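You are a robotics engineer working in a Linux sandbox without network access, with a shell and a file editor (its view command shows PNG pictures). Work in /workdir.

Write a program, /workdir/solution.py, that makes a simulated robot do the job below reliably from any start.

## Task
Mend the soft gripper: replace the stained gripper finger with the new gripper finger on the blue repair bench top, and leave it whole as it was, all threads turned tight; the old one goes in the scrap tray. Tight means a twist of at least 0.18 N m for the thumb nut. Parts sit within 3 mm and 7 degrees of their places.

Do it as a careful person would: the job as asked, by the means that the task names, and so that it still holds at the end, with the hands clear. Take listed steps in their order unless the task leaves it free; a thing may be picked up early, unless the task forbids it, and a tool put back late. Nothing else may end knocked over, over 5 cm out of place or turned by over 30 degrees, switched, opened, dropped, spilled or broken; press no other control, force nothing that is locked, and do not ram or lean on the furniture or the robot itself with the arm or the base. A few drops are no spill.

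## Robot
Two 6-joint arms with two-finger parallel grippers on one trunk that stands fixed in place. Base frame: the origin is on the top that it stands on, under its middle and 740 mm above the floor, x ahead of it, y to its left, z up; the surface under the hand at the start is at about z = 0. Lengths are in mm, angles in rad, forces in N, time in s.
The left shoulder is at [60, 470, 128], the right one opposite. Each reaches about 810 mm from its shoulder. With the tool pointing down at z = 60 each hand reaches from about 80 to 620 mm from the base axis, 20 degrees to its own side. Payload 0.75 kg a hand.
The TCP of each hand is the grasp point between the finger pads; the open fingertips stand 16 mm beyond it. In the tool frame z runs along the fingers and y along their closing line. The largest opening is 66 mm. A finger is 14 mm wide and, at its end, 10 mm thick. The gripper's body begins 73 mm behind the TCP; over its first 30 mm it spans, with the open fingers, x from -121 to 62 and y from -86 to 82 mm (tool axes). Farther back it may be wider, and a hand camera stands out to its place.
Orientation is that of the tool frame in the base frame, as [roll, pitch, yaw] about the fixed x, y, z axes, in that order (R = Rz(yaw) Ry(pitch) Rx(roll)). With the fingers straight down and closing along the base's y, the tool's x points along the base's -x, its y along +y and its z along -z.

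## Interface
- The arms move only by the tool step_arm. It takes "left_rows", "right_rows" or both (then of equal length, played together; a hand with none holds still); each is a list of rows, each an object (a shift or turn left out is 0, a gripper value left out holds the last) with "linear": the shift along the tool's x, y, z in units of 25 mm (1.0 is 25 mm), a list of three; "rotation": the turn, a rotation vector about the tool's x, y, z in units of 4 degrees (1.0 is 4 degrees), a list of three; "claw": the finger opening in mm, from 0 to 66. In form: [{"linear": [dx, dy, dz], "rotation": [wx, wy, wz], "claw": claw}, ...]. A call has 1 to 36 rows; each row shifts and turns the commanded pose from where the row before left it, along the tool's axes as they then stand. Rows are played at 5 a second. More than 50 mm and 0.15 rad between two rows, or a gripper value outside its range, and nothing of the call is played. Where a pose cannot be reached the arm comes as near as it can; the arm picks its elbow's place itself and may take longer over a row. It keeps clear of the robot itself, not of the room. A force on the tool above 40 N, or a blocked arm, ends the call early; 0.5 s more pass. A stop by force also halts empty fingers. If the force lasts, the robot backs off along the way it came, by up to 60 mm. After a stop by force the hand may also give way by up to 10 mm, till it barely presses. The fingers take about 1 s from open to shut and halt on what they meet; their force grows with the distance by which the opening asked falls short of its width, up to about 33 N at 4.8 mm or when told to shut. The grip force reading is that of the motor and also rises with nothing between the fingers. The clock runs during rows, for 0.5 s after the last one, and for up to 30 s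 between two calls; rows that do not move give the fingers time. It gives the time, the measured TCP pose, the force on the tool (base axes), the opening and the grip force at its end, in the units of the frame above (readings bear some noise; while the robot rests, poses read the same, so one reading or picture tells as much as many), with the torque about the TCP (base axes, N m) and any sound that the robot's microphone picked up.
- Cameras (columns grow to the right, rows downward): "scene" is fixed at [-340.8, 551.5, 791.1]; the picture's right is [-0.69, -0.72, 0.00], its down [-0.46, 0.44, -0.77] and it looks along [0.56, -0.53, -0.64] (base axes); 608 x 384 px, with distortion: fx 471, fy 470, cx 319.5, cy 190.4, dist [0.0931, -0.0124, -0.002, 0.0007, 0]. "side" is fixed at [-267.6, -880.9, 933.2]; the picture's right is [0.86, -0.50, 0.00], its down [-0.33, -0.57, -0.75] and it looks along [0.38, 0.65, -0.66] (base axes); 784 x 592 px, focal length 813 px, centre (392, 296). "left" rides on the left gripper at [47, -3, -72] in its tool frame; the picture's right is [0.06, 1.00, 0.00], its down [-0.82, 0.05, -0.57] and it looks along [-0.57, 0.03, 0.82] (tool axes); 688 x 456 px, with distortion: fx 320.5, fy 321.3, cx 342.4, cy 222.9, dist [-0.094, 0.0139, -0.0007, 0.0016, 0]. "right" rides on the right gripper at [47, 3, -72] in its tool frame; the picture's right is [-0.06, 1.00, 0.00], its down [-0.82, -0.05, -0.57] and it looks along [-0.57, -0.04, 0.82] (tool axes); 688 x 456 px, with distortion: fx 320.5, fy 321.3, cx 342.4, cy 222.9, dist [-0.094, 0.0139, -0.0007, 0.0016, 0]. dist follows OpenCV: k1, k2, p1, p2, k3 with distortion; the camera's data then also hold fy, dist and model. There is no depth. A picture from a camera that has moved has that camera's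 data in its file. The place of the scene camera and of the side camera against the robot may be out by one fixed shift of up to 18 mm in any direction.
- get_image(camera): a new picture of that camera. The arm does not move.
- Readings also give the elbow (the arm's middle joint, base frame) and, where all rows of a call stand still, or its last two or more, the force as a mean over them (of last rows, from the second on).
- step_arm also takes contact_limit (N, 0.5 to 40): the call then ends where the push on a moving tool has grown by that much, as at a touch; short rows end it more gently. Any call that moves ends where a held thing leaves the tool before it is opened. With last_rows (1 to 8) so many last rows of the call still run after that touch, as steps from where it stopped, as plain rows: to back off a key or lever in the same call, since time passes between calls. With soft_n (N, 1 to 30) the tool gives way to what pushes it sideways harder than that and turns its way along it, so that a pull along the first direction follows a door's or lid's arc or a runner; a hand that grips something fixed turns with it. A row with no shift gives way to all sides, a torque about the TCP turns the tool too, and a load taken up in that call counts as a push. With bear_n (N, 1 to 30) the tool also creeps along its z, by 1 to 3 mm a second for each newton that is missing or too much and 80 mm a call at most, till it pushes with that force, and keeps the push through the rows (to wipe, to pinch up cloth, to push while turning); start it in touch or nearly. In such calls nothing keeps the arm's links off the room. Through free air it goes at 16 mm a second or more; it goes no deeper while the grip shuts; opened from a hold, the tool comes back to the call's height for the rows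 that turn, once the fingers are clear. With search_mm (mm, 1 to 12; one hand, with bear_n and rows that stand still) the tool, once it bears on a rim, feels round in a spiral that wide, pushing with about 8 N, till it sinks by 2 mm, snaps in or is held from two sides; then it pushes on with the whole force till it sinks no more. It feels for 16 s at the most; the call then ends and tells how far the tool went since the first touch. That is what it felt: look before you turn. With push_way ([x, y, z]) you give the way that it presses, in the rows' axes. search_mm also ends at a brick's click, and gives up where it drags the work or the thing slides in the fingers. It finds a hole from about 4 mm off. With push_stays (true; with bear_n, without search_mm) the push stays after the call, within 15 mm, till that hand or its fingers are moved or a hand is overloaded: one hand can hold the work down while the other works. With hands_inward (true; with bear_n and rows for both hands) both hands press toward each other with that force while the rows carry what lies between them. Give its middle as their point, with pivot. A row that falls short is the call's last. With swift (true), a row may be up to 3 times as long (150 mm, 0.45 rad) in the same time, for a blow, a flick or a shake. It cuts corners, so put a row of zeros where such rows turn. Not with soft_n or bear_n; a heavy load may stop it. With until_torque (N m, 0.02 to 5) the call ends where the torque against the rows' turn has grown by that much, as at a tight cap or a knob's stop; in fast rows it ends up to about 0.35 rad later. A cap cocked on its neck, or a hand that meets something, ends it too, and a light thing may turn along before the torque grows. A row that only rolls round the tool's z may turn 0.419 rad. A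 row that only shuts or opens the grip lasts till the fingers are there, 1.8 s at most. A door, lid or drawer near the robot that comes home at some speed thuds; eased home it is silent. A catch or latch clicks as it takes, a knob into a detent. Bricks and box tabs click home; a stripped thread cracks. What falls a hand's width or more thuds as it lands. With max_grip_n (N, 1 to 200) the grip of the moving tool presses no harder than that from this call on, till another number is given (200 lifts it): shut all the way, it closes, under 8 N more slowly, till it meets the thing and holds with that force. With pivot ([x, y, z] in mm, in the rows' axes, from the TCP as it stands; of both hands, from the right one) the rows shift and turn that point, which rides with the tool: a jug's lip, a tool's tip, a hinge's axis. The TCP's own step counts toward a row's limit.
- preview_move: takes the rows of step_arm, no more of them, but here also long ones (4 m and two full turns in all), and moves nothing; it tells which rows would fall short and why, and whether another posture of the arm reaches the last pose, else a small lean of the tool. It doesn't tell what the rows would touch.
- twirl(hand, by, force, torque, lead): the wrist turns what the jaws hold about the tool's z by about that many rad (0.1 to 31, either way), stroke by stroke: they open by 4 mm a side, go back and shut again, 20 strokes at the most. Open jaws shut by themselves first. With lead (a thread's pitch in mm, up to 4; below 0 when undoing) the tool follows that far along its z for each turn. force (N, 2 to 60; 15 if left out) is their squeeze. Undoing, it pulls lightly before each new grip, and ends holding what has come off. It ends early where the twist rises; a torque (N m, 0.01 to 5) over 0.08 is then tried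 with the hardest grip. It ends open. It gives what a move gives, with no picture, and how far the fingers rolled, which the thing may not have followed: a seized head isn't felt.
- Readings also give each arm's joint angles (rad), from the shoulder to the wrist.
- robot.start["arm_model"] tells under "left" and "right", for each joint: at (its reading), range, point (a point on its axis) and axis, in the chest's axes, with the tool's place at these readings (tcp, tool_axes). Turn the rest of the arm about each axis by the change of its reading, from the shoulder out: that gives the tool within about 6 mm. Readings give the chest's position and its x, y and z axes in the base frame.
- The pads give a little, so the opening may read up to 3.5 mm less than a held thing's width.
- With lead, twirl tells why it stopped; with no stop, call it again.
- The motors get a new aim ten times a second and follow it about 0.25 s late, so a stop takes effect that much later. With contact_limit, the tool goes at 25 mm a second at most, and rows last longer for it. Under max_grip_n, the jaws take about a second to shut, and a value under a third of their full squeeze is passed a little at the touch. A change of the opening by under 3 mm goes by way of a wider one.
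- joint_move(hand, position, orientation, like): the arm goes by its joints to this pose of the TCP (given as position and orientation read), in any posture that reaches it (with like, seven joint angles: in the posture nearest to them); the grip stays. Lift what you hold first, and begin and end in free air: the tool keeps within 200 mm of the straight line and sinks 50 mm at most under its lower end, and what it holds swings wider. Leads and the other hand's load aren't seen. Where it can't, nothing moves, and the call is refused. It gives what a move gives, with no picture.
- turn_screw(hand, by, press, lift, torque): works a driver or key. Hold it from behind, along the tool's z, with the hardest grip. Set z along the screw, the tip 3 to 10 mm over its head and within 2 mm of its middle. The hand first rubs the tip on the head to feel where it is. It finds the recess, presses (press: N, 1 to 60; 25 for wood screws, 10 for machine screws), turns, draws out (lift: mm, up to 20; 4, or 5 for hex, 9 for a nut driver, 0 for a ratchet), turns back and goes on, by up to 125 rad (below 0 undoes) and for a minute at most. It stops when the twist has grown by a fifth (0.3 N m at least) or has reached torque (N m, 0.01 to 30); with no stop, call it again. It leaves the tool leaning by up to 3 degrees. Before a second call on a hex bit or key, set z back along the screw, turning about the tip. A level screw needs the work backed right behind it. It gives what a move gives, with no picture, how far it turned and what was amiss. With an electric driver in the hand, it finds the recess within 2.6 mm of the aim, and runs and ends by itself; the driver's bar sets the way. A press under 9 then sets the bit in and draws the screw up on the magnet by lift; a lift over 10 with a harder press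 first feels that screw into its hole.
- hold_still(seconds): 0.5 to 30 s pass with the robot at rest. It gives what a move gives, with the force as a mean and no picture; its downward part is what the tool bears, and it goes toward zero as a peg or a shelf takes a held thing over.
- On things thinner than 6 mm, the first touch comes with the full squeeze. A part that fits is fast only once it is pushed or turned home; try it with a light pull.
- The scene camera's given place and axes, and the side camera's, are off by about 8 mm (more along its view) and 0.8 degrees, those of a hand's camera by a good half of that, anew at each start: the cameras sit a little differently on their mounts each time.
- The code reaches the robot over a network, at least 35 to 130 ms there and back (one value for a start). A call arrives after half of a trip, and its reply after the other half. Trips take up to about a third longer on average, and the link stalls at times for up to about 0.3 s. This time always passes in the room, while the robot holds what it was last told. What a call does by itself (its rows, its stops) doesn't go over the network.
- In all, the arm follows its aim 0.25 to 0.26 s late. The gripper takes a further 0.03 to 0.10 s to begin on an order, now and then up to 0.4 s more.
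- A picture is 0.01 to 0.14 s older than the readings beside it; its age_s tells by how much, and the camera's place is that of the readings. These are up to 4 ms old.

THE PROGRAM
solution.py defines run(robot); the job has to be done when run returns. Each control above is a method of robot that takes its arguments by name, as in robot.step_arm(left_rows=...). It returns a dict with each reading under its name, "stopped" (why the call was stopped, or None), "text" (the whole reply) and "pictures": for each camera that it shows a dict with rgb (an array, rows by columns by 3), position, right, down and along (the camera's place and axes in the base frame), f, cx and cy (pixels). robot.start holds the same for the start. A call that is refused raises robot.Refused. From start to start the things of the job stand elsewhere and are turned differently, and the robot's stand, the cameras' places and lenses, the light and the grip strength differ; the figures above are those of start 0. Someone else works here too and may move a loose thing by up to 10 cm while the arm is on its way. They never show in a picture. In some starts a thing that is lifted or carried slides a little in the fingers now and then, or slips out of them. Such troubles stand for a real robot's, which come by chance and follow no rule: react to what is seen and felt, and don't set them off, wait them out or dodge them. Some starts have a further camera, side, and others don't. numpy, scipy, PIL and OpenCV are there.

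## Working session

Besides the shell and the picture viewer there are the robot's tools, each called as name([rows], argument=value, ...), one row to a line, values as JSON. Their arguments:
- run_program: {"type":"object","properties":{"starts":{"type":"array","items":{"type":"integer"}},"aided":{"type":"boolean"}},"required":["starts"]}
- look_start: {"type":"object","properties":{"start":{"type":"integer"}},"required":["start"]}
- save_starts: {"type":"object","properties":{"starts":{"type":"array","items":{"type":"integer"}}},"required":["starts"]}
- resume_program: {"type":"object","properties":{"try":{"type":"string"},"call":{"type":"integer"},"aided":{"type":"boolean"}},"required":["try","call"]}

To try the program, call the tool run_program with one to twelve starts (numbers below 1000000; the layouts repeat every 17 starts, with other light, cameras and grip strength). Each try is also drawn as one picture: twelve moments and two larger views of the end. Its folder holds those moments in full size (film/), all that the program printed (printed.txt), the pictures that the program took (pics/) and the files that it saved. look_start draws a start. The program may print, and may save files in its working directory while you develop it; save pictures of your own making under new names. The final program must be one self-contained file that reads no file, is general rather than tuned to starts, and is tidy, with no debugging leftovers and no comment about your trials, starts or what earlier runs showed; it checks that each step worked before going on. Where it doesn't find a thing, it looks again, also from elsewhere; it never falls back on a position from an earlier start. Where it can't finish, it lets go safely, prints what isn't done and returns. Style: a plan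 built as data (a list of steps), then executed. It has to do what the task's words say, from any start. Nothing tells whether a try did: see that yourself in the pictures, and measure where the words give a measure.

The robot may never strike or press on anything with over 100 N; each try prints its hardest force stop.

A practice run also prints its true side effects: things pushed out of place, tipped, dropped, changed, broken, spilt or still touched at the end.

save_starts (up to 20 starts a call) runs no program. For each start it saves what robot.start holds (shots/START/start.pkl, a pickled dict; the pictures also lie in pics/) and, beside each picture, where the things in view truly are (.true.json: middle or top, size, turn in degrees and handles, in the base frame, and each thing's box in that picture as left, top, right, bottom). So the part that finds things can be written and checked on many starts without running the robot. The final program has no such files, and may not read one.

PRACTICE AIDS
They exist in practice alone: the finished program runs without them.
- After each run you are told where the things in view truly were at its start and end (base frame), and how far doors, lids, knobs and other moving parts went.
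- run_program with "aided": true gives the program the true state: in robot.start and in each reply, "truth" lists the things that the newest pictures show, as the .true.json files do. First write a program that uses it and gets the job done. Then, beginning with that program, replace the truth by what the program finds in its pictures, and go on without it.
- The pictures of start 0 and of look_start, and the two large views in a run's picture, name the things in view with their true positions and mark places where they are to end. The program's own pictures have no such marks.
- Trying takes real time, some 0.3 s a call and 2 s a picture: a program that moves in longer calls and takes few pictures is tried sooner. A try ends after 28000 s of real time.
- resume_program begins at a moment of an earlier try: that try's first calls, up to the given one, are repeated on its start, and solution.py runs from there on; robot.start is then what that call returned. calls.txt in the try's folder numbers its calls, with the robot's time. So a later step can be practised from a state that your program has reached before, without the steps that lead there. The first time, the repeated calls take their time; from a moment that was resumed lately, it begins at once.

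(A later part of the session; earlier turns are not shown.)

```bash
cd /workdir && cat runs/011_start7/printed.txt | cut -c1-210 | sed -n 1,175p
```

```text
== step 0 call 0 t=0 find how the left camera sits
== step 1 call 0 t=0 find how the right camera sits
== step 2 call 0 t=0 move the left hand out of the way
    1 4s shift l [190. 310. 220.] gap [ 0.5 -0.6 -2.6] [0.5 0.3 0. ] F[ 1.6 -2.1  1.5] Tz0.01 w65.9/0
== step 3 call 1 t=4 find the soft gripper
    2 6s shift r [160. -20. 220.] gap [ 1.2  1.8 -7.6] [-0.9  0.5 -0.1] F[ 0.1 -0.2  2. ] Tz0.00 w66.0/0
    3 6s gripper 0.92/188 0.92/192 0.45/635 0.82/598 -1
    4 9s shift r [ 160.  -139.2  220. ] gap [0.9 1.1 3.5] [ 0.4 -0.   0. ] F[1.3 4.5 0.7] Tz-0.03 w66.0/0
    5 9s sight 0.80/575 [ 3.1  0.1 -0.1] [  5.3 -12.3  -0.3]
    base [190.   30.8   0. ] -0.19155872779402164
== step 4 call 5 t=9 find the scrap tray
    6 12s shift r [  70. -250.  220.] gap [ 0.  -0.7 -1.6] [-0.6  0.2  0. ] F[-0.2  3.1  1.4] Tz0.01 w66.0/0
    7 12s locate scrap tray 0.96/130 [ 131.6 -249.9   14.7] -0.1 tilt [-1.1 -0. ]  true [([120.0, -230.0, 15.0], 0.0, 0)]
== step 5 call 7 t=12 unscrew the thumb nut
    8 14s jaws 46 [  69.8 -250.   221.7] F[-0.4  1.9 -0.4] Tz0.01 w46.0/0
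    9 18s shift r [189.8  -7.2 130. ] gap [ 0.3 -2.7 -2.1] [ 0.4  0.  -0.2] F[-1.8 -4.8 -0.5] Tz0.03 w46.0/0
    10 18s sight 0.80/312 [ 3.3 -0.1 -2.5] [ -0.7 -11.7   0.3]
    10 18s locate thumb nut 0.76/65 [189.8  -6.8  72.9] -0.2 tilt [ 0.1 -0.3]  true [([182.0, 12.0, 72.0], 0.0, 0)]
    11 21s shift r [189.8  -7.2 102.9] gap [-0.5 -0.3 -4.1] [-0.3  0.1  0.1] F[0.1 2.4 0.4] Tz-0.04 w46.0/0
    12 23s shift r [189.8  -7.2 102.9] gap [0.1 0.4 0.9] [-0.2 -0.  -0.1] F[0.3 0.3 1.7] Tz0.00 w46.0/0
    13 25s lower r [189.8  -7.2  84.9] gap [-0.6 -0.5  2.7] [ 0.4 -0.1  0.1] F[-0.2  1.4  1.2] Tz0.02 w46.0/0
    14 26s jaws 38 [190.5  -7.2  80.9] F[-0.2 -0.6  1.5] Tz-0.02 w38.0/0
    15 27s roll 0 {} [190.5  -7.3  80.8] twist -160 F[-0.3 -1.8  0.7] Tz-0.01 w38.0/0
    16 28s shift r [189.8  -7.2  84.9] gap [-0.5  0.7  5.1] [ 0.7 -0.2  0.1] F[ 0.2  3.1 -0.9] Tz-0.02 w38.0/0
    17 29s shift r [189.8  -7.2  84.9] gap [-0.8  0.1 -0.9] [-0.1  0.   0.1] F[ 0.7  5.3 -1.2] Tz0.01 w38.0/0
    18 30s jaws 0 [189.3  -6.9  86.6] F[ 1.2  6.8 -0.3] Tz0.03 w24.9/33
    19 34s roll -320 {} [189.9  -7.3  87.5] twist 159 F[ 1.2  6.2 -3.2] Tz-0.02 w24.9/33
    20 36s jaws 38 [189.9  -7.3  87.8] F[ 0.9  3.  -1.3] Tz0.01 w38.0/0
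    21 39s roll 320 {} [189.9  -7.2  89.5] twist -160 F[ 0.7  2.9 -0.6] Tz0.01 w38.0/0
    22 40s shift r [189.8  -7.2  85.8] gap [-0.1 -0.9 -5.2] [-0.7  0.2 -0.1] F[-1.7 -5.2  0.2] Tz0.05 w38.0/0
    23 41s shift r [189.8  -7.2  85.8] gap [0.5 0.7 2.5] [ 0.4 -0.1 -0.1] F[-0.6 -1.6  0.1] Tz-0.04 w38.0/0
    24 43s jaws 0 [189.4  -8.   83.2] F[-1.1 -0.7  2.8] Tz0.00 w24.1/33
    25 46s roll -320 {} [189.3  -7.9  83.8] twist 160 F[-0.7 -2.1 -1.7] Tz-0.02 w24.1/33
    26 48s jaws 38 [188.7  -8.3  83.9] F[-1.4 -2.9  1. ] Tz0.00 w38.2/0
    27 52s roll 320 {} [189.   -9.1  82.9] twist -159 F[-0.7 -3.3 -0.7] Tz-0.02 w38.2/0
    28 53s shift r [189.8  -7.2  86.7] gap [ 0.6 -0.2  2.5] [ 0.2 -0.  -0.1] F[ 0.4  3.3 -1. ] Tz0.00 w38.2/0
    29 54s jaws 0 [189.3  -6.4  85.9] F[-0.7  0.2 -2.4] Tz0.01 w25.1/33
    30 58s roll -320 {} [190.1  -7.   86.8] twist 159 F[-0.2  5.  -4.8] Tz-0.01 w25.1/33
    31 59s jaws 38 [189.9  -7.1  87.4] F[-0.4 -0.9 -1.8] Tz0.02 w37.9/0
    32 63s roll 320 {} [190.2  -5.5  89. ] twist -160 F[ 1.5  3.3 -0.1] Tz0.01 w37.9/0
    33 64s jaws 0 [189.1  -5.4  89.1] F[ 0.9  5.6 -0.5] Tz0.00 w24.7/33
    34 68s roll -320 {} [190.5  -6.5  89.4] twist 159 F[ 0.1  3.  -6.4] Tz-0.01 w24.5/33
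    35 69s bear -4 3 {} [190.5  -6.5  89.4] F[ 1.5  4.  -6.5] Tz-0.03 w24.5/33
    36 71s jaws 38 [190.5  -6.6  89.7] F[ 0.   1.7 -0.6] Tz0.01 w38.6/0
    37 74s roll 320 {} [190.   -5.5  93. ] twist -160 F[0.5 4.7 0.3] Tz-0.01 w38.6/0
    38 75s shift r [189.8  -7.2  88.5] gap [-0.8 -0.3 -2.9] [-0.   0.1 -0.4] F[1.  3.8 0.6] Tz0.03 w38.6/0
    39 76s shift r [189.8  -7.2  88.5] gap [-0.6 -0.3 -1.2] [-0.1  0.2 -0.1] F[0.4 4.1 2. ] Tz-0.01 w38.6/0
    40 78s jaws 0 [189.4  -6.8  89.2] F[0.8 3.3 1.8] Tz0.01 w24.6/33
    41 81s roll -320 {} [190.   -6.9  90. ] twist 159 F[ 1.   2.5 -3.3] Tz0.03 w24.6/33
    42 82s bear -4 3 {} [190.   -6.9  90. ] F[ 0.5  0.1 -7.2] Tz-0.02 w24.6/33
    43 84s jaws 38 [189.5  -8.2  91.7] F[ 0.  -2.6 -0.9] Tz0.03 w37.7/0
    44 87s roll 320 {} [189.   -7.5  92.5] twist -160 F[1.2 3.6 1.1] Tz-0.04 w37.7/0
    45 88s shift r [189.8  -7.2  89.4] gap [ 0.6  0.7 -2.8] [-0.  -0.2 -0.3] F[ 0.7 -2.7  0.3] Tz-0.01 w37.7/0
    46 89s shift r [189.8  -7.2  89.4] gap [0.4 0.6 0.6] [ 0.4 -0.2 -0.3] F[-0.6 -1.   1.2] Tz-0.04 w37.7/0
    47 91s jaws 0 [189.6  -7.8  88.6] F[-0.2 -3.4  4.3] Tz-0.02 w25.2/33
    48 94s roll -320 {} [189.5  -7.9  89.1] twist 160 F[-1.  -5.9  4.7] Tz-0.02 w25.2/33
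    49 96s bear -4 3 {} [189.5  -7.8  89.2] F[-1.  -1.9 -8.5] Tz-0.03 w25.2/33
    50 97s jaws 38 [189.3  -7.8  91.8] F[-0.7 -4.4 -1.5] Tz0.02 w38.1/0
    51 101s roll 320 {} [188.7  -7.4  92.2] twist -160 F[-1.4 -2.7 -0.7] Tz0.02 w38.1/0
    52 102s jaws 0 [189.4  -7.4  92.4] F[-0.1  1.   1.2] Tz0.01 w24.4/32
    53 106s roll -320 {} [190.   -7.6  93. ] twist 160 F[-0.5 -0.4 -0.5] Tz-0.02 w24.4/34
    54 107s bear -4 3 {} [189.2  -9.1  95.8] F[-1.  -1.4 -1.7] Tz0.00 w24.4/32
    55 108s jaws 38 [189.2  -9.   96.1] F[ 1.2 -0.3 -1.2] Tz-0.01 w38.3/0
    56 112s roll 320 {} [189.1  -8.1  98.1] twist -160 F[0.  2.  0.3] Tz-0.03 w38.3/0
    57 113s shift r [189.8  -7.2  90. ] gap [ 0.6 -1.  -0. ] [-0.  -0.  -0.3] F[1.7 6.3 0.6] Tz-0.02 w38.3/0
    58 114s jaws 0 [189.2  -6.3  90.2] F[ 1.   4.8 -0.2] Tz0.00 w25.1/33
    59 118s roll -320 {} [189.3  -6.8  91.2] twist 160 F[2.3 5.3 0.1] Tz0.01 w24.6/34
    60 119s bear -4 3 {} [189.1  -7.8  95.3] F[ 0.1  0.2 -2.6] Tz-0.02 w24.6/33
    61 121s shift r [189.1  -7.8 115. ] gap [-0.3 -0.9 -5.3] [-0.3  0.1 -0.1] F[ 0.3  0.7 -2.3] Tz-0.04 w24.6/34 load@stud[ -0.6   0.3 100.3]
    62 121s locate thumb nut 0.45/60 NONE [189.3  -6.9 108.3]  true [([179.0, 8.0, 110.0], 31.0, 9)]
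    62 121s locate thumb nut 0.54/66 [184.  -14.  104.9] -125.4 tilt [-2.7 -2.8] hold [-8.3 -0.1 23.4] [-4.  -0.8]  true [([179.0, 8.0, 110.0], 31.0, 9)]
== step 6 call 62 t=121 set the thumb nut aside
    64 132s shift r [ 270.1 -133.8  130. ] gap [ 0.5  1.  -1.9] [-0.9 -0.  -0.5] F[ 0.4  0.  -3.5] Tz0.01 w24.6/33
    65 134s shift r [ 270.1 -133.8   57.8] gap [-2.2 -3.8 -3.9] [-0.5  0.3  0.6] F[ 0.  -0.5  1.3] Tz-0.02 w24.6/33
    66 136s shift r [ 270.1 -133.8   37.8] gap [ 0.  -0.8  0.3] [-0.1 -0.1  0.2] F[0.6 0.9 0.8] Tz-0.05 w24.6/32
    67 138s lower r [ 270.1 -133.8   21.3] gap [ 0.  -0.7  0.6] [-0.  -0.1 -0.1] F[-0.1 -0.4  1.7] Tz-0.04 w24.6/33
    68 139s jaws 40 [ 270.1 -133.2   20.5] F[ 0.5 -0.4  0.4] Tz-0.01 w39.5/0
    69 142s shift r [ 270.1 -133.2  130. ] gap [-0.2  1.6  2.9] [ 0.5 -0.2 -0.1] F[ 0.9  0.  -2.3] Tz0.01 w39.5/0
== step 7 call 69 t=142 set the collar aside
    70 143s jaws 48 [ 270.3 -134.8  129. ] F[ 1.6  1.9 -0.6] Tz-0.04 w47.7/0
    71 145s shift r [189.8  -7.2 130. ] gap [-1.1  0.1 -4.9] [-0.2  0.5  0.2] F[-2.3 -4.6 -1.7] Tz0.01 w47.7/0
    72 145s sight 0.76/456 [ 3.1 -0.1 -2.5] [ -0.4 -11.3   0. ]
    72 145s locate collar 0.63/64 [189.8  -7.3  58.5] -0.2 tilt [ 0.1 -0. ]  true [([182.0, 12.0, 57.0], 0.0, 0)]
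    73 149s shift r [189.8  -7.2 101. ] gap [-0.5 -1.7 -1. ] [-0.1  0.2 -0.3] F[-0.8  0.   2.4] Tz0.00 w47.7/0
    74 150s shift r [189.8  -7.2  86. ] gap [ 0.1 -0.5 -0.6] [-0.1 -0.1 -0. ] F[-0.6  0.1  1.4] Tz0.02 w47.7/0
    75 152s lower r [189.8  -7.2  69. ] gap [-0.3 -0.8  0.4] [ 0.1 -0.1 -0. ] F[0.1 1.3 1.3] Tz-0.03 w47.7/0
    76 153s jaws 0 [190.   -6.7  67.2] F[-0.9 -1.9  2.4] Tz-0.04 w26.8/32
    77 155s shift r [190.   -6.7 115. ] gap [-0.5  0.4  3.2] [ 0.6 -0.1  0.1] F[ 0.2  5.9 -0.3] Tz-0.02 w26.8/33 load@stud[ 0.5 -0.1 92.8]
    78 155s locate collar 0.89/52 [189.8  -7.3 101.7] -0.2 tilt [-2.  1.] hold [ 0.3 -0.  17.1] [2.3 0.1]  true [([182.0, 12.0, 102.0], 0.0, 0)]
    79 158s shift r [190.5  -7.1 130. ] gap [0.2 0.7 3.4] [ 0.3 -0.1 -0. ] F[ 0.6  0.6 -2.1] Tz-0.02 w26.8/33 load@stud[  0.   -1.  109.5]
    80 160s shift r [ 345.9 -134.2  130. ] gap [-0.4  0.7 -0.3] [-0.8 -0.7  0.1] F[4.2 4.2 0.3] Tz0.03 w26.8/33
    81 162s shift r [ 345.9 -134.2   52.1] gap [ -0.4  -1.9 -10. ] [-0.6  0.6  0.4] F[ 0.9 -0.3  1.7] Tz-0.02 w26.8/33
    82 164s shift r [ 345.9 -134.2   32.1] gap [ 0.7 -0.8  1.3] [-0.  -0.  -0.1] F[-0.2 -0.3  0.1] Tz-0.01 w26.8/33
    83 165s lower r [ 345.9 -134.2   15.6] gap [-0.3 -2.1 -1.8] [-0.1  0.1 -0.1] F[ 0.2 -1.   6.6] Tz0.00 w26.8/33
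    84 166s lower r [ 345.9 -134.2   15.6] gap [-0.3 -2.  -1.7] [-0.3  0.3 -0.2] F[1.4 2.6 5.6] Tz0.02 w26.8/32
    85 168s lower r [ 345.9 -134.2   15.6] gap [-0.3 -1.9 -1.6] [-0.4  0.4 -0.3] F[ 0.3  3.  13.9] Tz0.00 w26.8/33
    86 169s jaws 42 [ 346.  -138.2   16.4] F[-5.  -7.9 17. ] Tz0.07 w40.7/0
    87 172s shift r [ 346.  -138.2  130. ] gap [ 1.7  7.3 11.2] [ 1.5 -1.4  0.3] F[ 0.8  0.1 -2.9] Tz0.01 w41.9/0
    88 173s shift r [ 346.  -138.2  130. ] gap [-1.3  0.3 -0.7] [ 0.1  0.1 -0.1] F[ 0.4  0.4 -1.5] Tz0.01 w41.9/0
== step 8 call 88 t=173 put the stained finger in the scrap tray
    89 174s jaws 52 [ 347.4 -138.3  131.1] F[ 1.4  1.1 -1.2] Tz0.00 w51.8/0
    90 177s shift r [193.8  -7.3 130. ] gap [  1.2   1.2 -11.6] [-0.7  0.8 -0.1] F[-1.6 -4.8 -1.1] Tz0.00 w51.8/0
    91 179s shift r [193.8  -7.3 105. ] gap [-0.  -0.6 -0.5] [-0.3  0.5  0.2] F[0.3 0.4 1.1] Tz0.00 w51.8/0
    92 179s sight 0.75/353 [ 3.   0.2 -2.7] [ -0.  -11.    0.1]
    92 179s locate stained finger 0.85/96 [146.8  -6.1  40.4] -0.3 tilt [0.6 0. ]  true [([138.0, 13.0, 39.0], 0.0, 2)]
    93 182s shift r [193.8  -7.3  82. ] gap [-0.2 -1.   0.8] [ 0.4 -0.3 -0.1] F[0.6 0.3 0.8] Tz-0.07 w51.8/0
    94 183s shift r [193.8  -7.3  67. ] gap [-0.7 -1.  -0.7] [ 0.1 -0.1 -0.2] F[0.  0.8 1.2] Tz-0.02 w51.8/0
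    95 185s lower r [193.8  -7.3  50. ] gap [-0.9 -0.3 -0.2] [-0.2  0.1  0.3] F[0.9 0.5 1.1] Tz-0.02 w51.8/0
    96 186s jaws 0 [194.3  -7.   48.6] F[-0.4  2.   7.9] Tz0.05 w30.8/33
    97 189s shift r [194.3  -7.  115. ] gap [0.3 0.9 6.7] [ 0.4 -0.  -0.3] F[ 1.2  3.3 -1.2] Tz-0.04 w30.8/33 load@stud[ 0.2 -0.8 88.3]
    98 189s locate stained finger 0.78/81 [146.2  -7.2  99.7] 0.2 tilt [-0.   0.3] hold [ 4.3 -0.1 18.6] [ 0. -0.]  true [([137.0, 11.0, 99.0], 0.0, 2)]
    99 191s shift r [194.   -7.9 130. ] gap [-0.3  0.1  0.6] [ 0.2 -0.1  0.1] F[ 0.5  0.4 -2.8] Tz-0.01 w30.8/33 load@stud[  0.1  -1.1 110.8]
    100 194s shift r [  71.6 -249.9  220. ] gap [ 0.7  1.3 -2.3] [-1.2  0.8  0.4] F[-0.4  2.5  0.9] Tz-0.02 w30.8/33
    102 196s shift r [   7.3 -308.9  220. ] gap [-0.3  1.1  2.4] [-0.8  0.1 -0.3] F[0.2 3.  0.2] Tz0.01 w30.8/33
    104 198s shift r [ 171.4 -268.4  220. ] gap [ 2.8  4.2 -2.7] [ 0.3 -0.5  0.1] F[-0.9 -1.8 -0.7] Tz-0.04 w30.8/33
    106 200s shift r [ 110.9 -195.1  220. ] gap [-2.5 -0.4 -3.9] [ 0.3 -0.1  0.3] F[ 0.  -3.3 -0.5] Tz0.02 w30.8/33
    108 202s shift r [  48.8 -285.8  220. ] gap [-0.4 -2.1  3.2] [-1.2  0.5 -0.1] F[-0.3  3.1  0. ] Tz0.00 w30.8/33
    110 204s shift r [   5.2 -208.5  220. ] gap [ 0.3 -0.8 -1.6] [ 0.3  0.3 -0.2] F[ 0.7 -1.6 -1.3] Tz-0.01 w30.8/33
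    112 205s shift r [  70. -250.  220.] gap [ 0.4 -2.3 -1.8] [-0.7 -0.3  0.2] F[ 0.   2.5 -0.6] Tz0.01 w30.8/33
    114 207s shift r [ 220. -200.  220.] gap [ 1.8 -1.3 -1.6] [ 0.  -0.4 -0.2] F[-1.3 -2.3 -1.5] Tz0.00 w30.8/33
    116 209s shift r [ 126.1 -282.7  220. ] gap [-1.1 -0.7 -0.3] [-0.9  0.4  0.1] F[1.6 2.5 0.3] Tz0.07 w30.8/33
    118 211s shift r [  76.8 -197.5  220. ] gap [-1.7  0.  -0.2] [ 0.4  0.4 -0.1] F[-0.6 -2.2 -1.6] Tz0.03 w30.8/33
    120 213s shift r [140. -40. 220.] gap [ 1.4 -2.7 -6.2] [-0.3  0.1 -0.1] F[-1.1 -4.  -2.3] Tz-0.04 w30.8/33
    121 213s locate scrap tray 0.93/69 [ 142.7 -248.9   16.3] -0.6 tilt [0.1 0.6]  true [([120.0, -230.0, 15.0], 0.0, 0)]
    122 216s shift r [ 190.4 -250.5  130. ] gap [-0.9 -2.7  2.2] [-0.5 -0.4 -0. ] F[ 1.   3.8 -0.5] Tz-0.02 w30.8/33
    123 218s shift r [ 190.4 -250.5   57.6] gap [-1.9 -3.4  0.1] [-0.  -0.3  0.2] F[-0.2  0.4  1.1] Tz-0.02 w30.8/33
    124 220s shift r [ 190.4 -250.5   37.6] gap [ 0.5 -0.1  0.8] [0.2 0.  0.3] F[-0.2 -0.4  1.1] Tz0.02 w30.8/33
    125 221s lower r [ 190.4 -250.5   21.1] gap [-1.2 -1.9 -1.5] [-0.1  0.1 -0.2] F[ 0.  -0.3  9. ] Tz0.07 w30.8/33
    126 222s lower r [ 190.4 -250.5   21.1] gap [-1.2 -1.9 -1.4] [-0.2  0.2 -0.3] F[ 1.2  2.2 10.5] Tz0.02 w30.8/33
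    127 224s jaws 46 [ 190.7 -250.1   21.3] F[1.  1.7 1.8] Tz0.02 w45.6/0
    128 227s shift r [ 190.7 -250.1  130. ] gap [2.2 5.7 4.3] [ 0.2 -0.3  0.3] F[ 1.6  0.8 -2.6] Tz0.02 w45.6/0
    129 229s shift r [  82.6 -249.1  220. ] gap [-1.6  2.5 -0.2] [0.1 0.8 0.3] F[ 0.9 -0.4 -1.9] Tz-0.01 w45.6/0
    130 229s locate stained finger 0.93/195 [ 150.5 -247.6   14.5] -1.4 tilt [-0.7 -3.8]  true [([137.0, -228.0, 14.0], -1.0, 0)]
== step 9 call 130 t=229 move the right hand out of the way
    131 232s shift r [ 250. -290.  220.] gap [4.4 2.  0.7] [-0.3 -0.6 -0.1] F[-1.1 -2.4 -0.8] Tz0.01 w45.6/0
== step 10 call 131 t=232 find where the left hand truly is
    132 234s shift l [190.   30.8 180. ] gap [-2.5  1.3  0.4] [-0.5  0.2 -0.2] F[-1.3  5.4 -0.9] Tz-0.01 w65.9/0
    133 234s sight 0.36/344 0.83/323 [ 1.1 -3.9  0.1] [ 12.3 -21.6   0.7]
== step 11 call 133 t=234 fit the new finger
    134 239s shift l [ 50. 230. 220.] gap [-0.5  1.9 -2.9] [1.2 0.9 0.3] F[-0.4 -1.4  0.7] Tz0.00 w65.9/0
    135 239s locate new finger 0.92/167 [140.9 258.3  10. ] 118.8 tilt [-1.1 -0.3]  true [([139.0, 271.0, 10.0], 120.0, 0)]
    136 240s jaws 52 [ 50.3 228.7 222.7] F[-0.6 -1.   0.8] Tz-0.01 w51.8/0
    137 244s shift l [118.7 300.3 130. ] gap [-0.2  0.5 -3.3] [ 0.1 -0.6 -0.1] F[-1.   0.2  1.3] Tz-0.01 w51.8/0
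    138 245s shift l [118.7 300.3  74.9] gap [0.  0.4 2.2] [-0.5 -0.5  0.1] F[0.5 0.4 0.5] Tz0.02 w51.8/0
    139 245s locate new finger 0.89/164 [144.2 248.7  11.6] 121.6 tilt [-1.2  0.1]  true [([139.0, 271.0, 10.0], 120.0, 0)]
    140 248s shift l [120.  289.7  53. ] gap [-0.5  0.8 -0.5] [-0.2  0.2 -0. ] F[0.5 0.4 1.7] Tz0.00 w51.8/0
    141 249s shift l [120.  289.7  38. ] gap [-0.5 -0.   0.6] [0.3 0.1 0.1] F[-0.5 -0.3  1.5] Tz-0.06 w51.8/0
    142 251s lower l [120.  289.7  21. ] gap [0.1 0.1 0.3] [-0.1  0.2  0.1] F[ 0.1 -0.4  0.7] Tz-0.05 w51.8/0
    143 252s jaws 0 [119.9 289.5  20.5] F[-1.1  3.5  9.2] Tz-0.03 w31.3/33
    144 255s shift l [119.9 289.5 115. ] gap [ 0.   0.6 -0.2] [ 0.3 -0.3 -0.2] F[ 0.2 -0.6 -2.6] Tz-0.01 w31.1/33
    145 255s locate new finger 0.84/150 [145.9 248.7 106.4] 124.0 tilt [-1.  1.] hold [-4.3  0.1 19.9] [0.6 0.2]  true [([143.0, 271.0, 105.0], 123.0, 1)]
    146 258s shift l [162.3 109.5 130. ] gap [-0.8  0.5  0.4] [-0.4  0.2 -0.2] F[-0.9  3.3 -0.9] Tz0.00 w31.1/33
    147 264s shift l [193.9  -7.2 131.9] gap [ 1.1  0.7 -0.1] [-0.2 -0.2  0.1] F[-1.8  4.6 -1.2] Tz-0.02 w31.1/34 load@stud[ -1.1  -0.7 112.1]
    148 264s sight 0.83/291 [ 1.3 -4.  -0.4] [ 12.2 -21.5  -0.4]
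    148 264s locate new finger 0.83/150 [145.2  -6.2 121.2] -0.8 tilt [ 0.1 -0.4] hold [-4.2  0.1 19.9] [0.6 0.1]  true [([137.0, 13.0, 121.0], -1.0, 0)]
    149 266s shift l [193.9  -7.3 117.9] gap [-1.4 -0.1 -0.4] [0.1 0.  0.1] F[-0.7  0.7 -0.3] Tz0.03 w31.1/34 load@stud[ 1.4  0.1 98.4]
    150 266s sight 0.79/278 [ 1.3 -3.9 -0.6] [ 12.1 -21.4  -0.5]
    150 266s locate new finger 0.81/150 [147.5  -5.6 108.5] -0.6 tilt [0.1 0.1] hold [-4.2  0.1 19.9] [0.7 0.1]  true [([140.0, 14.0, 109.0], 0.0, 0)]
    151 268s shift l [193.9  -7.2 105.9] gap [-1.4  0.1 -2.1] [ 0.2 -0.1  0.2] F[ 0.  -0.9  1.2] Tz-0.02 w31.1/33 load@stud[ 1.4 -0.2 88.1]
    152 268s sight 0.78/268 [ 1.3 -3.9 -0.7] [ 12.  -21.2  -0.4]
    152 268s locate new finger 0.81/150 [147.6  -5.9  98.2] -0.4 tilt [0.2 0.3] hold [-4.3  0.1 19.9] [0.7 0.1]  true [([140.0, 14.0, 98.0], 0.0, 1)]
    153 270s shift l [193.9  -7.3  97. ] gap [ 1.4  0.3 -0.6] [-0.1 -0.  -0.3] F[ 0.9 -0.1  1.1] Tz-0.01 w31.1/34 load@stud[-1.4 -0.3 77.6]
    154 272s shift l [193.9  -7.3  97. ] gap [-0.3  0.1  1.1] [ 0.1  0.2 -0.3] F[ 1.2 -3.   0.6] Tz-0.03 w31.1/33 load@stud[ 0.4 -0.1 75.9]
      TEXT ['the left tool went since the first touch: [-1.0, 0.8, 0.1]']
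    155 292s bear 6 3 {'search_mm': 3} [194.5  -6.6  49.2] F[-0.1  4.5  9.2] Tz0.04 w31.1/33 load@stud[ 1.   0.1 29.2]
    156 293s lower l [193.9  -7.3  48. ] gap [-0.6  0.1 -1.1] [ 0.2  0.4 -1.1] F[-1.4  6.  13.7] Tz0.09 w31.1/33 load@stud[ 0.8 -0.2 29.1]
    157 294s jaws 46 [192.   -6.1  40.1] F[0.4 0.4 0.8] Tz-0.03 w46.1/0 load@stud[-2.   1.5 20.1]
    158 297s shift l [192.   -6.1 130. ] gap [ 2.  -0.6 15.6] [-1.9 -1.   0.4] F[ 0.4 -0.9 -2.2] Tz-0.02 w46.1/0
    159 298s shift l [192.   -6.1 130. ] gap [-0.1 -0.3  1. ] [-0.2  0.1  0.2] F[ 0.7 -1.4 -0.9] Tz0.00 w46.1/0
    160 298s sight 0.77/469 [ 1.3 -4.  -0.3] [ 12.8 -21.3  -0.2]
    160 298s locate new finger 0.85/164 [146.1  -6.   40.3] -0.4 tilt [-0.3 -0.1]  true [([138.0, 13.0, 40.0], 0.0, 0)]
== step 12 call 160 t=298 move the left hand clear
    162 308s shift l [190. 310. 220.] gap [  1.    2.5 -13.5] [1.9 0.4 0.4] F[ 0.9 -1.5  0.3] Tz0.01 w46.1/0
== step 13 call 162 t=308 put the collar back
    163 310s shift r [ 284.9 -138.3  220. ] gap [-2.5 -0.8 -5.4] [ 0.1 -0.1  0.1] F[-2.1 -3.  -1.6] Tz0.03 w45.6/0
```

```bash
cd /workdir && for s in 0 1 2 3 4 9 10 12 13 15 16; do echo "S$s"; grep -E "bear|roll -320|jaws 0" runs/011_start$s/printed.txt | awk '{print}' | sed -E 's/.*(bear|roll|jaws)[^[]*\[ *[-0-9.]+ +[-0-9.]+ +([-0-9.]+) *\].*F\[ *[-0-9.]+ +[-0-9.]+ +([-0-9.]+) *\].*/\1 \2 F\3/' | tr '\n' ' ' | sed 's/jaws/\n jaws/g'; echo; done | cut -c1-100 | paste -sd' ' | sed 's/S\([0-9]\)/\nS\1/g'
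```

```text
S0   jaws 83.6 F-1. roll 84.6 F-5.3   jaws 86.9 F-2.5 roll 87.9 F-0.7   jaws 88.7 F1.5 roll 89.2 F0.3   jaws 89.1 F1.5 roll 90.1 F0.6 bear 90.1 F-12.   jaws 86.4 F6.5 roll 86.6 F3.6 bear 86.6 F-10.5   jaws 90.4 F0. roll 91.3 F-5.2 bear 91.3 F-7.2   jaws 88.1 F0.5 roll 88.4 F-0.5 bear 90.5 F-1.7   jaws 92.3 F-0.3 roll 93.8 F-0.5 bear 97.1 F-2.   jaws 91.2 F0.5 roll 91.5 F-0.4 bear 94. F-3.   jaws 87.9 F4.4  
S1   jaws 84.5 F0.3 roll 85.1 F-0.6   jaws 85.3 F0.4 roll 86.2 F-5.   jaws 86.6 F2.4 roll 87.5 F-1.8   jaws 87.7 F1.5 roll 88.5 F-4. bear 88.5 F-7.   jaws 90.7 F0. roll 91.6 F-3.9 bear 91.6 F-8.5   jaws 91.2 F4.8 roll 91.8 F3.1 bear 91.8 F-10.9   jaws 90.3 F2.8 roll 90.9 F-0.2 bear 92.8 F-1.4   jaws 92.1 F0.3 roll 93.2 F0.3 bear 96.5 F-3.2   jaws 92. F-1.2  
S2   jaws 82.7 F1.3 roll 83.4 F2.3   jaws 83.2 F0.3 roll 83.9 F-0.7   jaws 84.3 F-0.5 roll 85. F-0.5   jaws 85.2 F0.8 roll 85.9 F-2.8   jaws 86.3 F-0.2 roll 86.8 F-4.2 bear 86.8 F-6.3   jaws 87.8 F0.3 roll 88.3 F-0.6 bear 88.4 F-12.3   jaws 87. F0.3 roll 87.5 F0.4 bear 89.9 F-1.5   jaws 89.7 F0.2 roll 91. F0.3 bear 93.9 F-3.7   jaws 88.6 F6.4  
S3   jaws 84.5 F1.3 roll 85.2 F2.8   jaws 84.5 F1.1 roll 85.1 F-1.   jaws 85.3 F-0.6 roll 86. F0.7 bear 86.1 F-13.4   jaws 88.9 F-0.1 roll 89.7 F-5.6 bear 89.8 F-7.7   jaws 90.8 F0.2 roll 92.3 F-0.4 bear 92.4 F-10.6   jaws 87.9 F2.2 roll 88.5 F-2.3 bear 88.6 F-10.7   jaws 92.3 F-0.1 roll 93. F0. bear 94.7 F-2.6   jaws 91.8 F0.6 roll 92.8 F-0.2 bear 95.5 F-3.   jaws 89.9 F0.4  
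S4   jaws 87.3 F-0.5 roll 88.2 F-2.2   jaws 85.1 F1.5 roll 85.7 F-1.3   jaws 86. F1.3 roll 86.5 F-2.7 bear 86.2 F-8.8   jaws 88.7 F0.2 roll 89.2 F0. bear 89.2 F-11.2   jaws 91.4 F0.4 roll 92.1 F-0.5 bear 92.2 F-10.9   jaws 86.2 F-3.5 roll 87.3 F-6.4 bear 87.3 F-3.6   jaws 90. F-1.4 roll 90.8 F0.7 bear 93.5 F-2.9   jaws 87.3 F5. roll 87.3 F0.3 bear 88.1 F-0.4   jaws 89.3 F-0.1  
S9   jaws 83.9 F-0.6 roll 84.5 F3.4   jaws 84.3 F0.7 roll 84.7 F-3.   jaws 84.9 F2.4 roll 85.5 F3.1   jaws 85.9 F-0.2 roll 86.5 F-2.3 bear 86.5 F-12.3   jaws 89.3 F0.7 roll 90.3 F-5.2 bear 90.3 F-7.   jaws 91.5 F0.5 roll 92.7 F0. bear 92.8 F-13.   jaws 88.4 F0.1 roll 89.1 F-0.6 bear 91.4 F-3.9   jaws 91.5 F0.4  
S10   jaws 82.6 F4.5 roll 83.2 F5.1   jaws 85.6 F0.9 roll 86.6 F-4.6   jaws 83.6 F1.8 roll 84.2 F-1.9   jaws 84.4 F0. roll 85. F-0.5   jaws 85.4 F0.3 roll 86.3 F-4.9 bear 86.3 F-5.9   jaws 87.6 F0.8 roll 88.6 F-8.3 bear 88.6 F-6.3   jaws 90.5 F-0.2 roll 91.3 F-2.2 bear 93.4 F-3.   jaws 87.6 F4.7  
S12   jaws 83.1 F3.7 roll 83.7 F3.   jaws 87.5 F0.3 roll 88.5 F-5.8   jaws 84.5 F0.6 roll 85.3 F3.7   jaws 90. F0.2 roll 91.2 F-3.8 bear 91.2 F-7.7   jaws 87. F2.9 roll 87.7 F1.3 bear 87.8 F-8.9   jaws 90. F-0.1 roll 90.7 F-3.9 bear 90.7 F-8.6   jaws 92.4 F-0.3 roll 93.4 F-0.8 bear 96. F-2.8   jaws 91.2 F3. roll 91.2 F-0.1 bear 92.5 F-2.2   jaws 91.5 F3.9 roll 91.6 F-0.2 bear 93.2 F-2.8   jaws 88.8 F4.7 roll 88.9 F4.7 bear 90.9 F-2.6   jaws 91.4 F-0.1 roll 91.8 F-1.2 bear 93.6 F-2.3   jaws 91.1 F2.1 roll 91.1 F2. bear 91.9 F-2.3   jaws 87.6 F6.4  
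S13   jaws 82.1 F1.6 roll 82.6 F2.4   jaws 84.5 F0.7 roll 85.5 F-0.5   jaws 87.2 F-1. roll 88. F-6.1   jaws 89.6 F0.1 roll 90.3 F-4.9 bear 90.3 F-6.5   jaws 88.6 F0.2 roll 89.6 F-0.8 bear 89.6 F-12.2   jaws 90.1 F-0.8 roll 90.9 F0.6 bear 91. F-11.   jaws 87.9 F4. roll 88.5 F3.8 bear 90.5 F-2.3   jaws 91.2 F0.6 roll 91.9 F-0.6 bear 93.2 F-2.8   jaws 88.5 F1.2  
S15   jaws 84.2 F-0.2 roll 85.2 F-0.2   jaws 85.2 F0.4 roll 85.6 F0.9   jaws 86. F0.7 roll 86.5 F-2.6   jaws 87. F0.5 roll 87.5 F-1.2 bear 87.5 F-10.7   jaws 91.3 F-0.4 roll 91.8 F-4.6 bear 91.8 F-4.9   jaws 87.5 F-0.7 roll 88.6 F-3.2 bear 88.7 F-8.   jaws 91.4 F0. roll 92.3 F-2. bear 94.3 F-1.4   jaws 90.6 F7.1 roll 90.5 F2.8 bear 91.2 F-1.9   jaws 90. F0.9  
S16   jaws 82.8 F6.6 roll 83.7 F2.7   jaws 83.6 F0.3 roll 84.5 F-1.7   jaws 85.9 F-0.9 roll 86.6 F-3.5   jaws 87.6 F-0.3 roll 88.4 F-4.8 bear 88.4 F-4.1   jaws 89.2 F0. roll 90.4 F0.3 bear 90.4 F-10.8   jaws 88.1 F3.3 roll 89. F4.9 bear 89.1 F-10.5   jaws 90.9 F-0.5 roll 91.8 F-0.7 bear 94.7 F-2.5   jaws 90.3 F-2.8 
```

```bash
cd /workdir && cat runs/011_start7/printed.txt | cut -c1-200 | sed -n 176,265p; ls runs/011_start7 runs/011_start7/film
```

```text
    164 310s locate collar 0.89/67 [ 343.1 -137.6    7. ] 0.0 tilt [-0.2  0. ]  true [([341.0, -119.0, 7.0], 7.0, 0)]
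    165 312s jaws 48 [ 287.8 -137.5  225.6] F[-1.7 -2.8 -1.9] Tz-0.03 w47.8/0
    166 314s shift r [ 343.1 -137.6  130. ] gap [ 0.  -4.5 -2.4] [-0.2  0.2 -0.2] F[-1.3  0.2  1.8] Tz-0.01 w47.8/0
    167 316s shift r [ 343.1 -137.6   74. ] gap [-0.7 -1.8  0.5] [-0.1  0.   0.1] F[0.6 0.3 1.6] Tz0.00 w47.8/0
    168 316s locate collar 0.85/64 [ 343.8 -137.1    8.1] 0.0 tilt [-0.6  0.1]  true [([341.0, -119.0, 7.0], 7.0, 0)]
    169 318s shift r [ 343.9 -137.1   52.1] gap [-0.2 -1.2  0.5] [-0.  -0.1  0.1] F[-0.3  0.6  0.6] Tz-0.02 w47.8/0
    170 319s shift r [ 343.9 -137.1   37.1] gap [-1.  -0.9 -0.6] [0.2 0.1 0. ] F[0.1 0.  1.8] Tz0.00 w47.8/0
    171 321s lower r [ 343.9 -137.1   20.1] gap [ 0.7 -1.3 -0.2] [ 0.  -0.3 -0. ] F[0.2 1.  1.3] Tz0.02 w47.8/0
    172 323s jaws 0 [ 343.1 -136.1   18.5] F[-0.1 -1.8  2.7] Tz0.03 w26.4/33
    173 326s shift r [ 343.1 -136.1  115. ] gap [0.6 2.2 4.5] [ 0.1 -0.3 -0.4] F[ 1.1  0.2 -2.4] Tz-0.03 w26.4/34
    174 326s locate collar 0.80/53 [ 344.8 -138.3   98.3] 0.8 tilt [-0.5 -0. ] hold [-2.6 -0.1 19.2] [1. 0.]  true [([340.0, -121.0, 99.0], 8.0, 0)]
    175 328s shift r [ 342.5 -138.3  130. ] gap [0.2 0.4 1.4] [0. 0. 0.] F[ 0.2  0.7 -2.7] Tz0.00 w26.4/34
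    176 329s shift r [280.9 -85.4 130. ] gap [-1.7  1.5 -5.4] [-0.1  0.5  0.3] F[-1.9 -3.1 -1.5] Tz0.00 w26.4/33
    177 331s shift r [187.6  -7.2 131.2] gap [-1.2 -0.5 -2.3] [ 0.2  0.4 -0.2] F[-1.8 -2.8 -0.5] Tz0.00 w26.4/33 load@stud[  1.3   0.4 114.3]
    178 331s sight 0.76/338 [ 3.1  0.  -2.5] [ -0.4 -11.3   0.1]
    178 331s locate collar 0.85/53 [191.  -7. 121.] 0.2 tilt [-1.1  0.1] hold [-2.9 -0.1 19.5] [1.5 0.1]  true [([183.0, 12.0, 122.0], 7.0, 2)]
    179 334s shift r [187.5  -7.2 117.6] gap [ 0.4 -1.2 -0.6] [-0.2 -0.   0. ] F[0.  1.2 1.4] Tz-0.01 w26.4/33 load@stud[-0.4  1.3 98.6]
    180 334s sight 0.74/291 [ 3.   0.1 -2.6] [ -0.  -11.3  -0.1]
    180 334s locate collar 0.87/53 [189.8  -6.1 105.4] -0.3 tilt [-0.1 -0.1] hold [-2.9 -0.1 19.6] [1.6 0.2]  true [([181.0, 13.0, 106.0], 7.0, 3)]
    181 336s shift r [187.5  -7.2 105.6] gap [ 0.4 -0.   0.6] [ 0.  -0.2  0. ] F[ 0.7 -0.1  0.9] Tz0.01 w26.4/32 load@stud[-0.5  0.  85.4]
    182 336s sight 0.73/249 [ 3.1 -0.2 -2.7] [ -0.4 -11.5   0.1]
    182 336s locate collar 0.84/53 [189.1  -7.3  92.5] -0.3 tilt [-0.  0.] hold [-2.9 -0.1 19.6] [1.5 0.2]  true [([181.0, 12.0, 93.0], 7.0, 3)]
    183 338s shift r [187.5  -7.2  96.7] gap [-0.6 -1.2 -0.4] [-0.   0.   0.2] F[0.  0.5 1.6] Tz0.01 w26.4/33 load@stud[ 0.6  1.2 77.4]
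    184 339s shift r [187.5  -7.2  96.7] gap [-0.3  0.7  2.2] [ 0.3 -0.1  0. ] F[2.  5.4 0.5] Tz-0.01 w26.4/33 load@stud[ 0.3 -0.8 74.8]
    185 340s shift r [187.5  -7.2  96.7] gap [-0.5  0.7  2. ] [ 0.3 -0.1  0. ] F[ 0.7  1.4 -2.1] Tz-0.02 w26.4/33 load@stud[ 0.5 -0.8 75. ]
    186 341s shift r [187.5  -7.2  96.7] gap [-0.8 -0.2 -3.9] [-0.4  0.2  0.1] F[ 2.4  4.1 -0.1] Tz0.00 w26.4/33 load@stud[ 0.9  0.3 80.9]
      STOP 187 stopped in row 3 (right hand): it sank and bears again, or is held from two sides; the commanded pose is now the measured one
      TEXT ['the right tool went since the first touch: [-1.2, -3.0, -21.7]']
    187 348s bear 6 3 {'search_mm': 3} [187.6  -7.7  69.1] F[ 0.5 -2.7  0. ] Tz0.01 w26.4/33 load@stud[ 0.4  0.4 49.5]
    188 350s lower r [187.5  -7.2  67.7] gap [-0.2  0.2 -1.8] [-0.2  0.   0.1] F[-1.4 -4.6  1.8] Tz-0.01 w26.4/33 load@stud[ 0.2 -0.1 49.8]
    189 350s lower r [187.5  -7.2  67.7] gap [-0.3  0.1 -1.7] [-0.2  0.   0.1] F[-0.7 -4.1  3.2] Tz-0.03 w26.4/33 load@stud[ 0.3 -0.  49.7]
    190 352s lower r [187.5  -7.2  67.7] gap [-0.1 -0.1 -1.2] [-0.1  0.   0.2] F[-1.6 -6.5 10.1] Tz-0.05 w26.4/33 load@stud[ 0.1  0.1 49.2]
    191 353s jaws 42 [187.5  -7.7  62.2] F[-1.4 -2.7  1.1] Tz-0.02 w41.4/0 load@stud[-0.1 -0.7 42.5]
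    192 355s shift r [187.5  -7.7 130. ] gap [-0.1  0.2 13.2] [ 1.1 -0.4 -0.1] F[ 0.8  1.3 -1.6] Tz-0.01 w41.4/0
    193 355s sight 0.67/407 [ 3.7 -0.2 -2.5] [ -0.5 -12.7   0.3]
    193 355s locate collar 0.62/64 [189.8  -7.4  59.3] -0.2 tilt [-0.  -0.1]  true [([182.0, 12.0, 57.0], 7.0, 0)]
== step 14 call 193 t=355 start the thumb nut on its thread
    194 358s shift r [ 219.9 -133.6  220. ] gap [-0.7 -1.4 -5.1] [-0.9 -0.2 -0.4] F[1.  4.3 0.4] Tz-0.02 w41.4/0
    195 358s locate thumb nut 0.76/67 [ 276.3 -132.8    6.8] 0.0 tilt [ 0.  -0.1]  true [([270.0, -114.0, 8.0], 155.0, 0)]
    196 360s jaws 46 [ 220.6 -132.7  224.8] F[ 0.4  2.9 -0.2] Tz0.01 w45.5/0
    197 362s shift r [ 276.3 -132.8  130. ] gap [ 0.  -1.5 -2.1] [-0.5  0.3  0.3] F[-0.7 -0.4  1.6] Tz-0.02 w45.5/0
    198 363s shift r [ 276.3 -132.8   73.8] gap [-0.7 -2.  -0.4] [-0.  -0.1 -0.1] F[-0.1  0.6  1.7] Tz-0.02 w45.5/0
    199 363s locate thumb nut 0.69/65 [ 275.  -133.7    6.9] 0.0 tilt [-0.1  0.1]  true [([270.0, -114.0, 8.0], 155.0, 0)]
    200 366s shift r [ 275.  -133.7   50.9] gap [0.4 1.  0.3] [0.3 0.1 0.3] F[0.6 0.  2.8] Tz-0.05 w45.5/0
    201 367s shift r [ 275.  -133.7   35.9] gap [-0.2 -0.1 -0.2] [ 0.3  0.  -0.1] F[ 0.  -0.4  1.6] Tz-0.01 w45.5/0
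    202 369s lower r [ 275.  -133.7   18.9] gap [ 0.8 -1.3  1.3] [-0.2 -0.2 -0.2] F[0.2 0.5 1.4] Tz-0.03 w45.5/0
    203 370s jaws 0 [ 274.2 -132.6   17.1] F[-0.5 -0.6  4.5] Tz-0.01 w24.8/33
    204 373s shift r [ 274.2 -132.6  115. ] gap [-0.7  0.4  3.6] [ 0.5 -0.1  0.1] F[ 0.5  0.1 -2.1] Tz0.04 w24.8/33
    205 373s locate thumb nut 0.51/54 [ 276.6 -133.2  100.6] 0.2 tilt [0.4 0.3] hold [-1.7 -0.1 18.8] [-0.1 -0. ]  true [([270.0, -113.0, 102.0], 156.0, 1)]
    206 375s shift r [ 274.9 -133.   130. ] gap [-0.1 -0.3  0.5] [-0.  -0.1  0. ] F[-0.4  0.6 -2.5] Tz0.01 w24.8/32
    208 386s shift r [191.   -5.9 130.8] gap [-0.8 -1.2 -3.5] [-0.2  0.3  0.3] F[-0.5 -4.3 -1.8] Tz-0.02 w24.8/33 load@stud[  0.9   1.3 115.5]
    209 386s sight 0.72/302 [ 3.4 -0.  -2.6] [  0.2 -12.2   0.4]
    209 386s locate thumb nut 0.64/54 [191.1  -5.8 123.2] -126.0 tilt [-0.1  0.1] hold [-2.1 -0.1 19.2] [-0.1 -0.1]  true [([184.0, 15.0, 125.0], 30.0, 1)]
    210 389s shift r [191.2  -5.6 117.2] gap [-0.9  0.3 -1.5] [ 0.2  0.1 -0.3] F[1.4 3.8 0.9] Tz0.01 w24.8/34 load@stud[ 0.9 -0.4 99.5]
    211 389s sight 0.74/275 [ 3.4 -0.  -2.6] [  0.1 -11.6   0. ]
    211 389s locate thumb nut 0.66/54 [190.4  -7.4 106.6] -125.4 tilt [0.4 0.8] hold [-2.6 -0.1 19.7] [ 0.6 -0. ]  true [([183.0, 14.0, 109.0], 31.0, 1)]
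    212 391s shift r [191.3  -5.4 105.7] gap [0.5 0.6 5. ] [ 0.3 -0.1  0.1] F[ 1.4  4.9 -1.2] Tz0.01 w24.8/34 load@stud[-0.5 -0.7 81. ]
    213 391s sight 0.74/254 [ 3.4 -0.  -2.6] [  0.1 -11.7   0.4]
    213 391s locate thumb nut 0.61/54 [189.3  -8.   89.3] -125.8 tilt [0.3 0.4] hold [-2.7 -0.1 19.8] [0.8 0. ]  true [([182.0, 13.0, 92.0], 31.0, 1)]
    214 393s shift r [191.4  -5.4  96.9] gap [-0.2 -0.  -1.6] [-0.1 -0.1 -0.1] F[1.1 5.7 0.3] Tz-0.02 w24.8/33 load@stud[ 0.1  0.1 78.6]
      STOP 215 stopped in row 3 (right hand): it sank and bears again, or is held from two sides; the commanded pose is now the measured one
      TEXT ['the right tool went since the first touch: [-0.7, -2.3, -2.1]']
    215 403s bear 6 3 {'search_mm': 3} [190.7  -7.2  87.3] F[ 0.2 -2.8 -4.4] Tz-0.03 w24.5/33 load@stud[-0.5 -1.4 67.4]
    216 407s bear 4 16 {'until_torque': 0.15} [189.9  -7.1  85.7] F[ 0.6 -0.7  6.3] Tz0.01 w24.5/33 load@stud[ 0.5 -1.8 65.8]
    217 408s bear -4 3 {} [189.9  -7.   85.8] F[  0.2   1.1 -11.5] Tz0.04 w24.5/32 load@stud[ 0.5 -1.8 65.9]
    218 409s jaws 40 [189.8  -7.8  88.6] F[-0.5 -2.6 -0.7] Tz0.03 w40.4/0 load@stud[ 0.3 -2.7 68.8]
    219 411s shift r [189.8  -7.8 130. ] gap [ 0.  -0.5  0.6] [ 0.9 -0.3  0.3] F[ 0.3  1.3 -1.6] Tz-0.04 w40.4/0
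== step 15 call 219 t=411 turn the thumb nut tight
    220 412s jaws 46 [190.1  -7.5 130.4] F[ 1.1  3.3 -1.4] Tz-0.02 w46.1/0
    222 427s shift r [189.8  -7.2 130. ] gap [-1.3  0.2 -8.6] [-1.1  0.5  0.3] F[-0.5 -1.5  0.6] Tz-0.02 w46.1/0
    223 427s sight 0.67/405 [ 3.4  0.3 -2.6] [  0.2 -11.8   0.6]
    223 427s locate thumb nut 0.69/64 [190.   -7.7  76.7] -0.2 tilt [-0. -0.]  true [([182.0, 12.0, 77.0], 78.0, 0)]
    224 430s shift r [189.8  -7.2 106.7] gap [-0.9 -0.   8.1] [ 0.7 -0.2 -0. ] F[ 0.3 -0.8  2.3] Tz-0.03 w46.1/0
    225 432s shift r [189.8  -7.2 106.7] gap [-0.4  1.1  5.2] [ 1.2 -0.3  0.1] F[ 0.4  0.3 -2.1] Tz0.02 w46.1/0
    226 433s shift r [189.8  -7.2 106.7] gap [-0.8  0.1 -0.3] [-0.1  0.  -0.1] F[1.5 5.2 0.2] Tz-0.01 w46.1/0
    227 435s lower r [189.8  -7.2  88.7] gap [ 0.6 -0.6 -5. ] [-0.8  0.4 -0. ] F[0.9 0.  1.6] Tz-0.03 w46.1/0
    228 436s lower r [189.8  -7.2  88.7] gap [-0.4 -0.1  2.7] [ 0.2 -0.1 -0.2] F[-1.1 -4.7 -0.9] Tz0.02 w46.1/0
    229 437s jaws 38 [190.2  -7.5  86.3] F[-1.6 -6.  -0.7] Tz0.02 w38.5/0
    230 438s roll 0 {} [190.2  -7.4  86.3] twist 160 F[-0.7 -5.1 -0.4] Tz-0.03 w38.5/0
    231 440s jaws 0 [190.5  -7.2  86.5] F[-0.9 -4.   1.6] Tz0.03 w25.4/9
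    232 444s roll 320 {'until_torque': 0.1} [190.3  -7.5  85.6] twist -160 F[-1.5 -3.9  1.7] Tz0.01 w25.1/10
    233 446s jaws 38 [190.5  -7.4  85.5] F[ 0.5 -0.2  0.3] Tz0.01 w38.2/0
    234 449s roll -320 {} [190.7  -7.4  84.4] twist 160 F[-1.3 -4.  -0.1] Tz0.02 w38.2/0
    235 450s shift r [189.8  -7.2  87.8] gap [-0.8  1.3  3.9] [ 0.7 -0.2  0. ] F[ 1.7  4.9 -0.1] Tz-0.01 w38.2/0
    236 451s shift r [189.8  -7.2  87.8] gap [ 0.1 -0.4 -0.9] [-0.1  0.1  0.1] F[ 2.6  6.  -0.4] Tz0.02 w38.2/0
    237 453s jaws 0 [191.   -6.7  89.6] F[ 1.9  5.6 -0.3] Tz0.04 w25.6/10
    238 458s roll 320 {'until_torque': 0.1} [190.2  -7.1  89.2] twist -160 F[ 1.9  3.9 -0.7] Tz0.02 w25.5/10
    239 459s jaws 38 [190.2  -7.1  89.4] F[ 0.9  1.9 -1.1] Tz-0.01 w38.5/0
    240 462s roll -320 {} [189.2  -6.8  89.9] twist 160 F[0.5 3.9 0.1] Tz-0.03 w38.5/0
    241 464s shift r [189.8  -7.2  86.9] gap [ 0.4 -0.9 -4. ] [-0.7  0.3 -0.3] F[-1.6 -4.7 -0.7] Tz-0.01 w38.5/0
runs/011_start7:
calls.txt
film
film.png
log.pkl
pics
printed.txt
solution.py
step0.pkl
step1.pkl
step10.pkl
step11.pkl
step12.pkl
step13.pkl
step14.pkl
step15.pkl
step16.pkl
step2.pkl
step3.pkl
step4.pkl
step5.pkl
step6.pkl
step7.pkl
step8.pkl
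step9.pkl

runs/011_start7/film:
00_0s.png
01_25s.png
02_52s.png
03_82s.png
04_107s.png
05_138s.png
06_172s.png
07_216s.png
08_272s.png
09_367s.png
10_453s.png
11_531s.png
```

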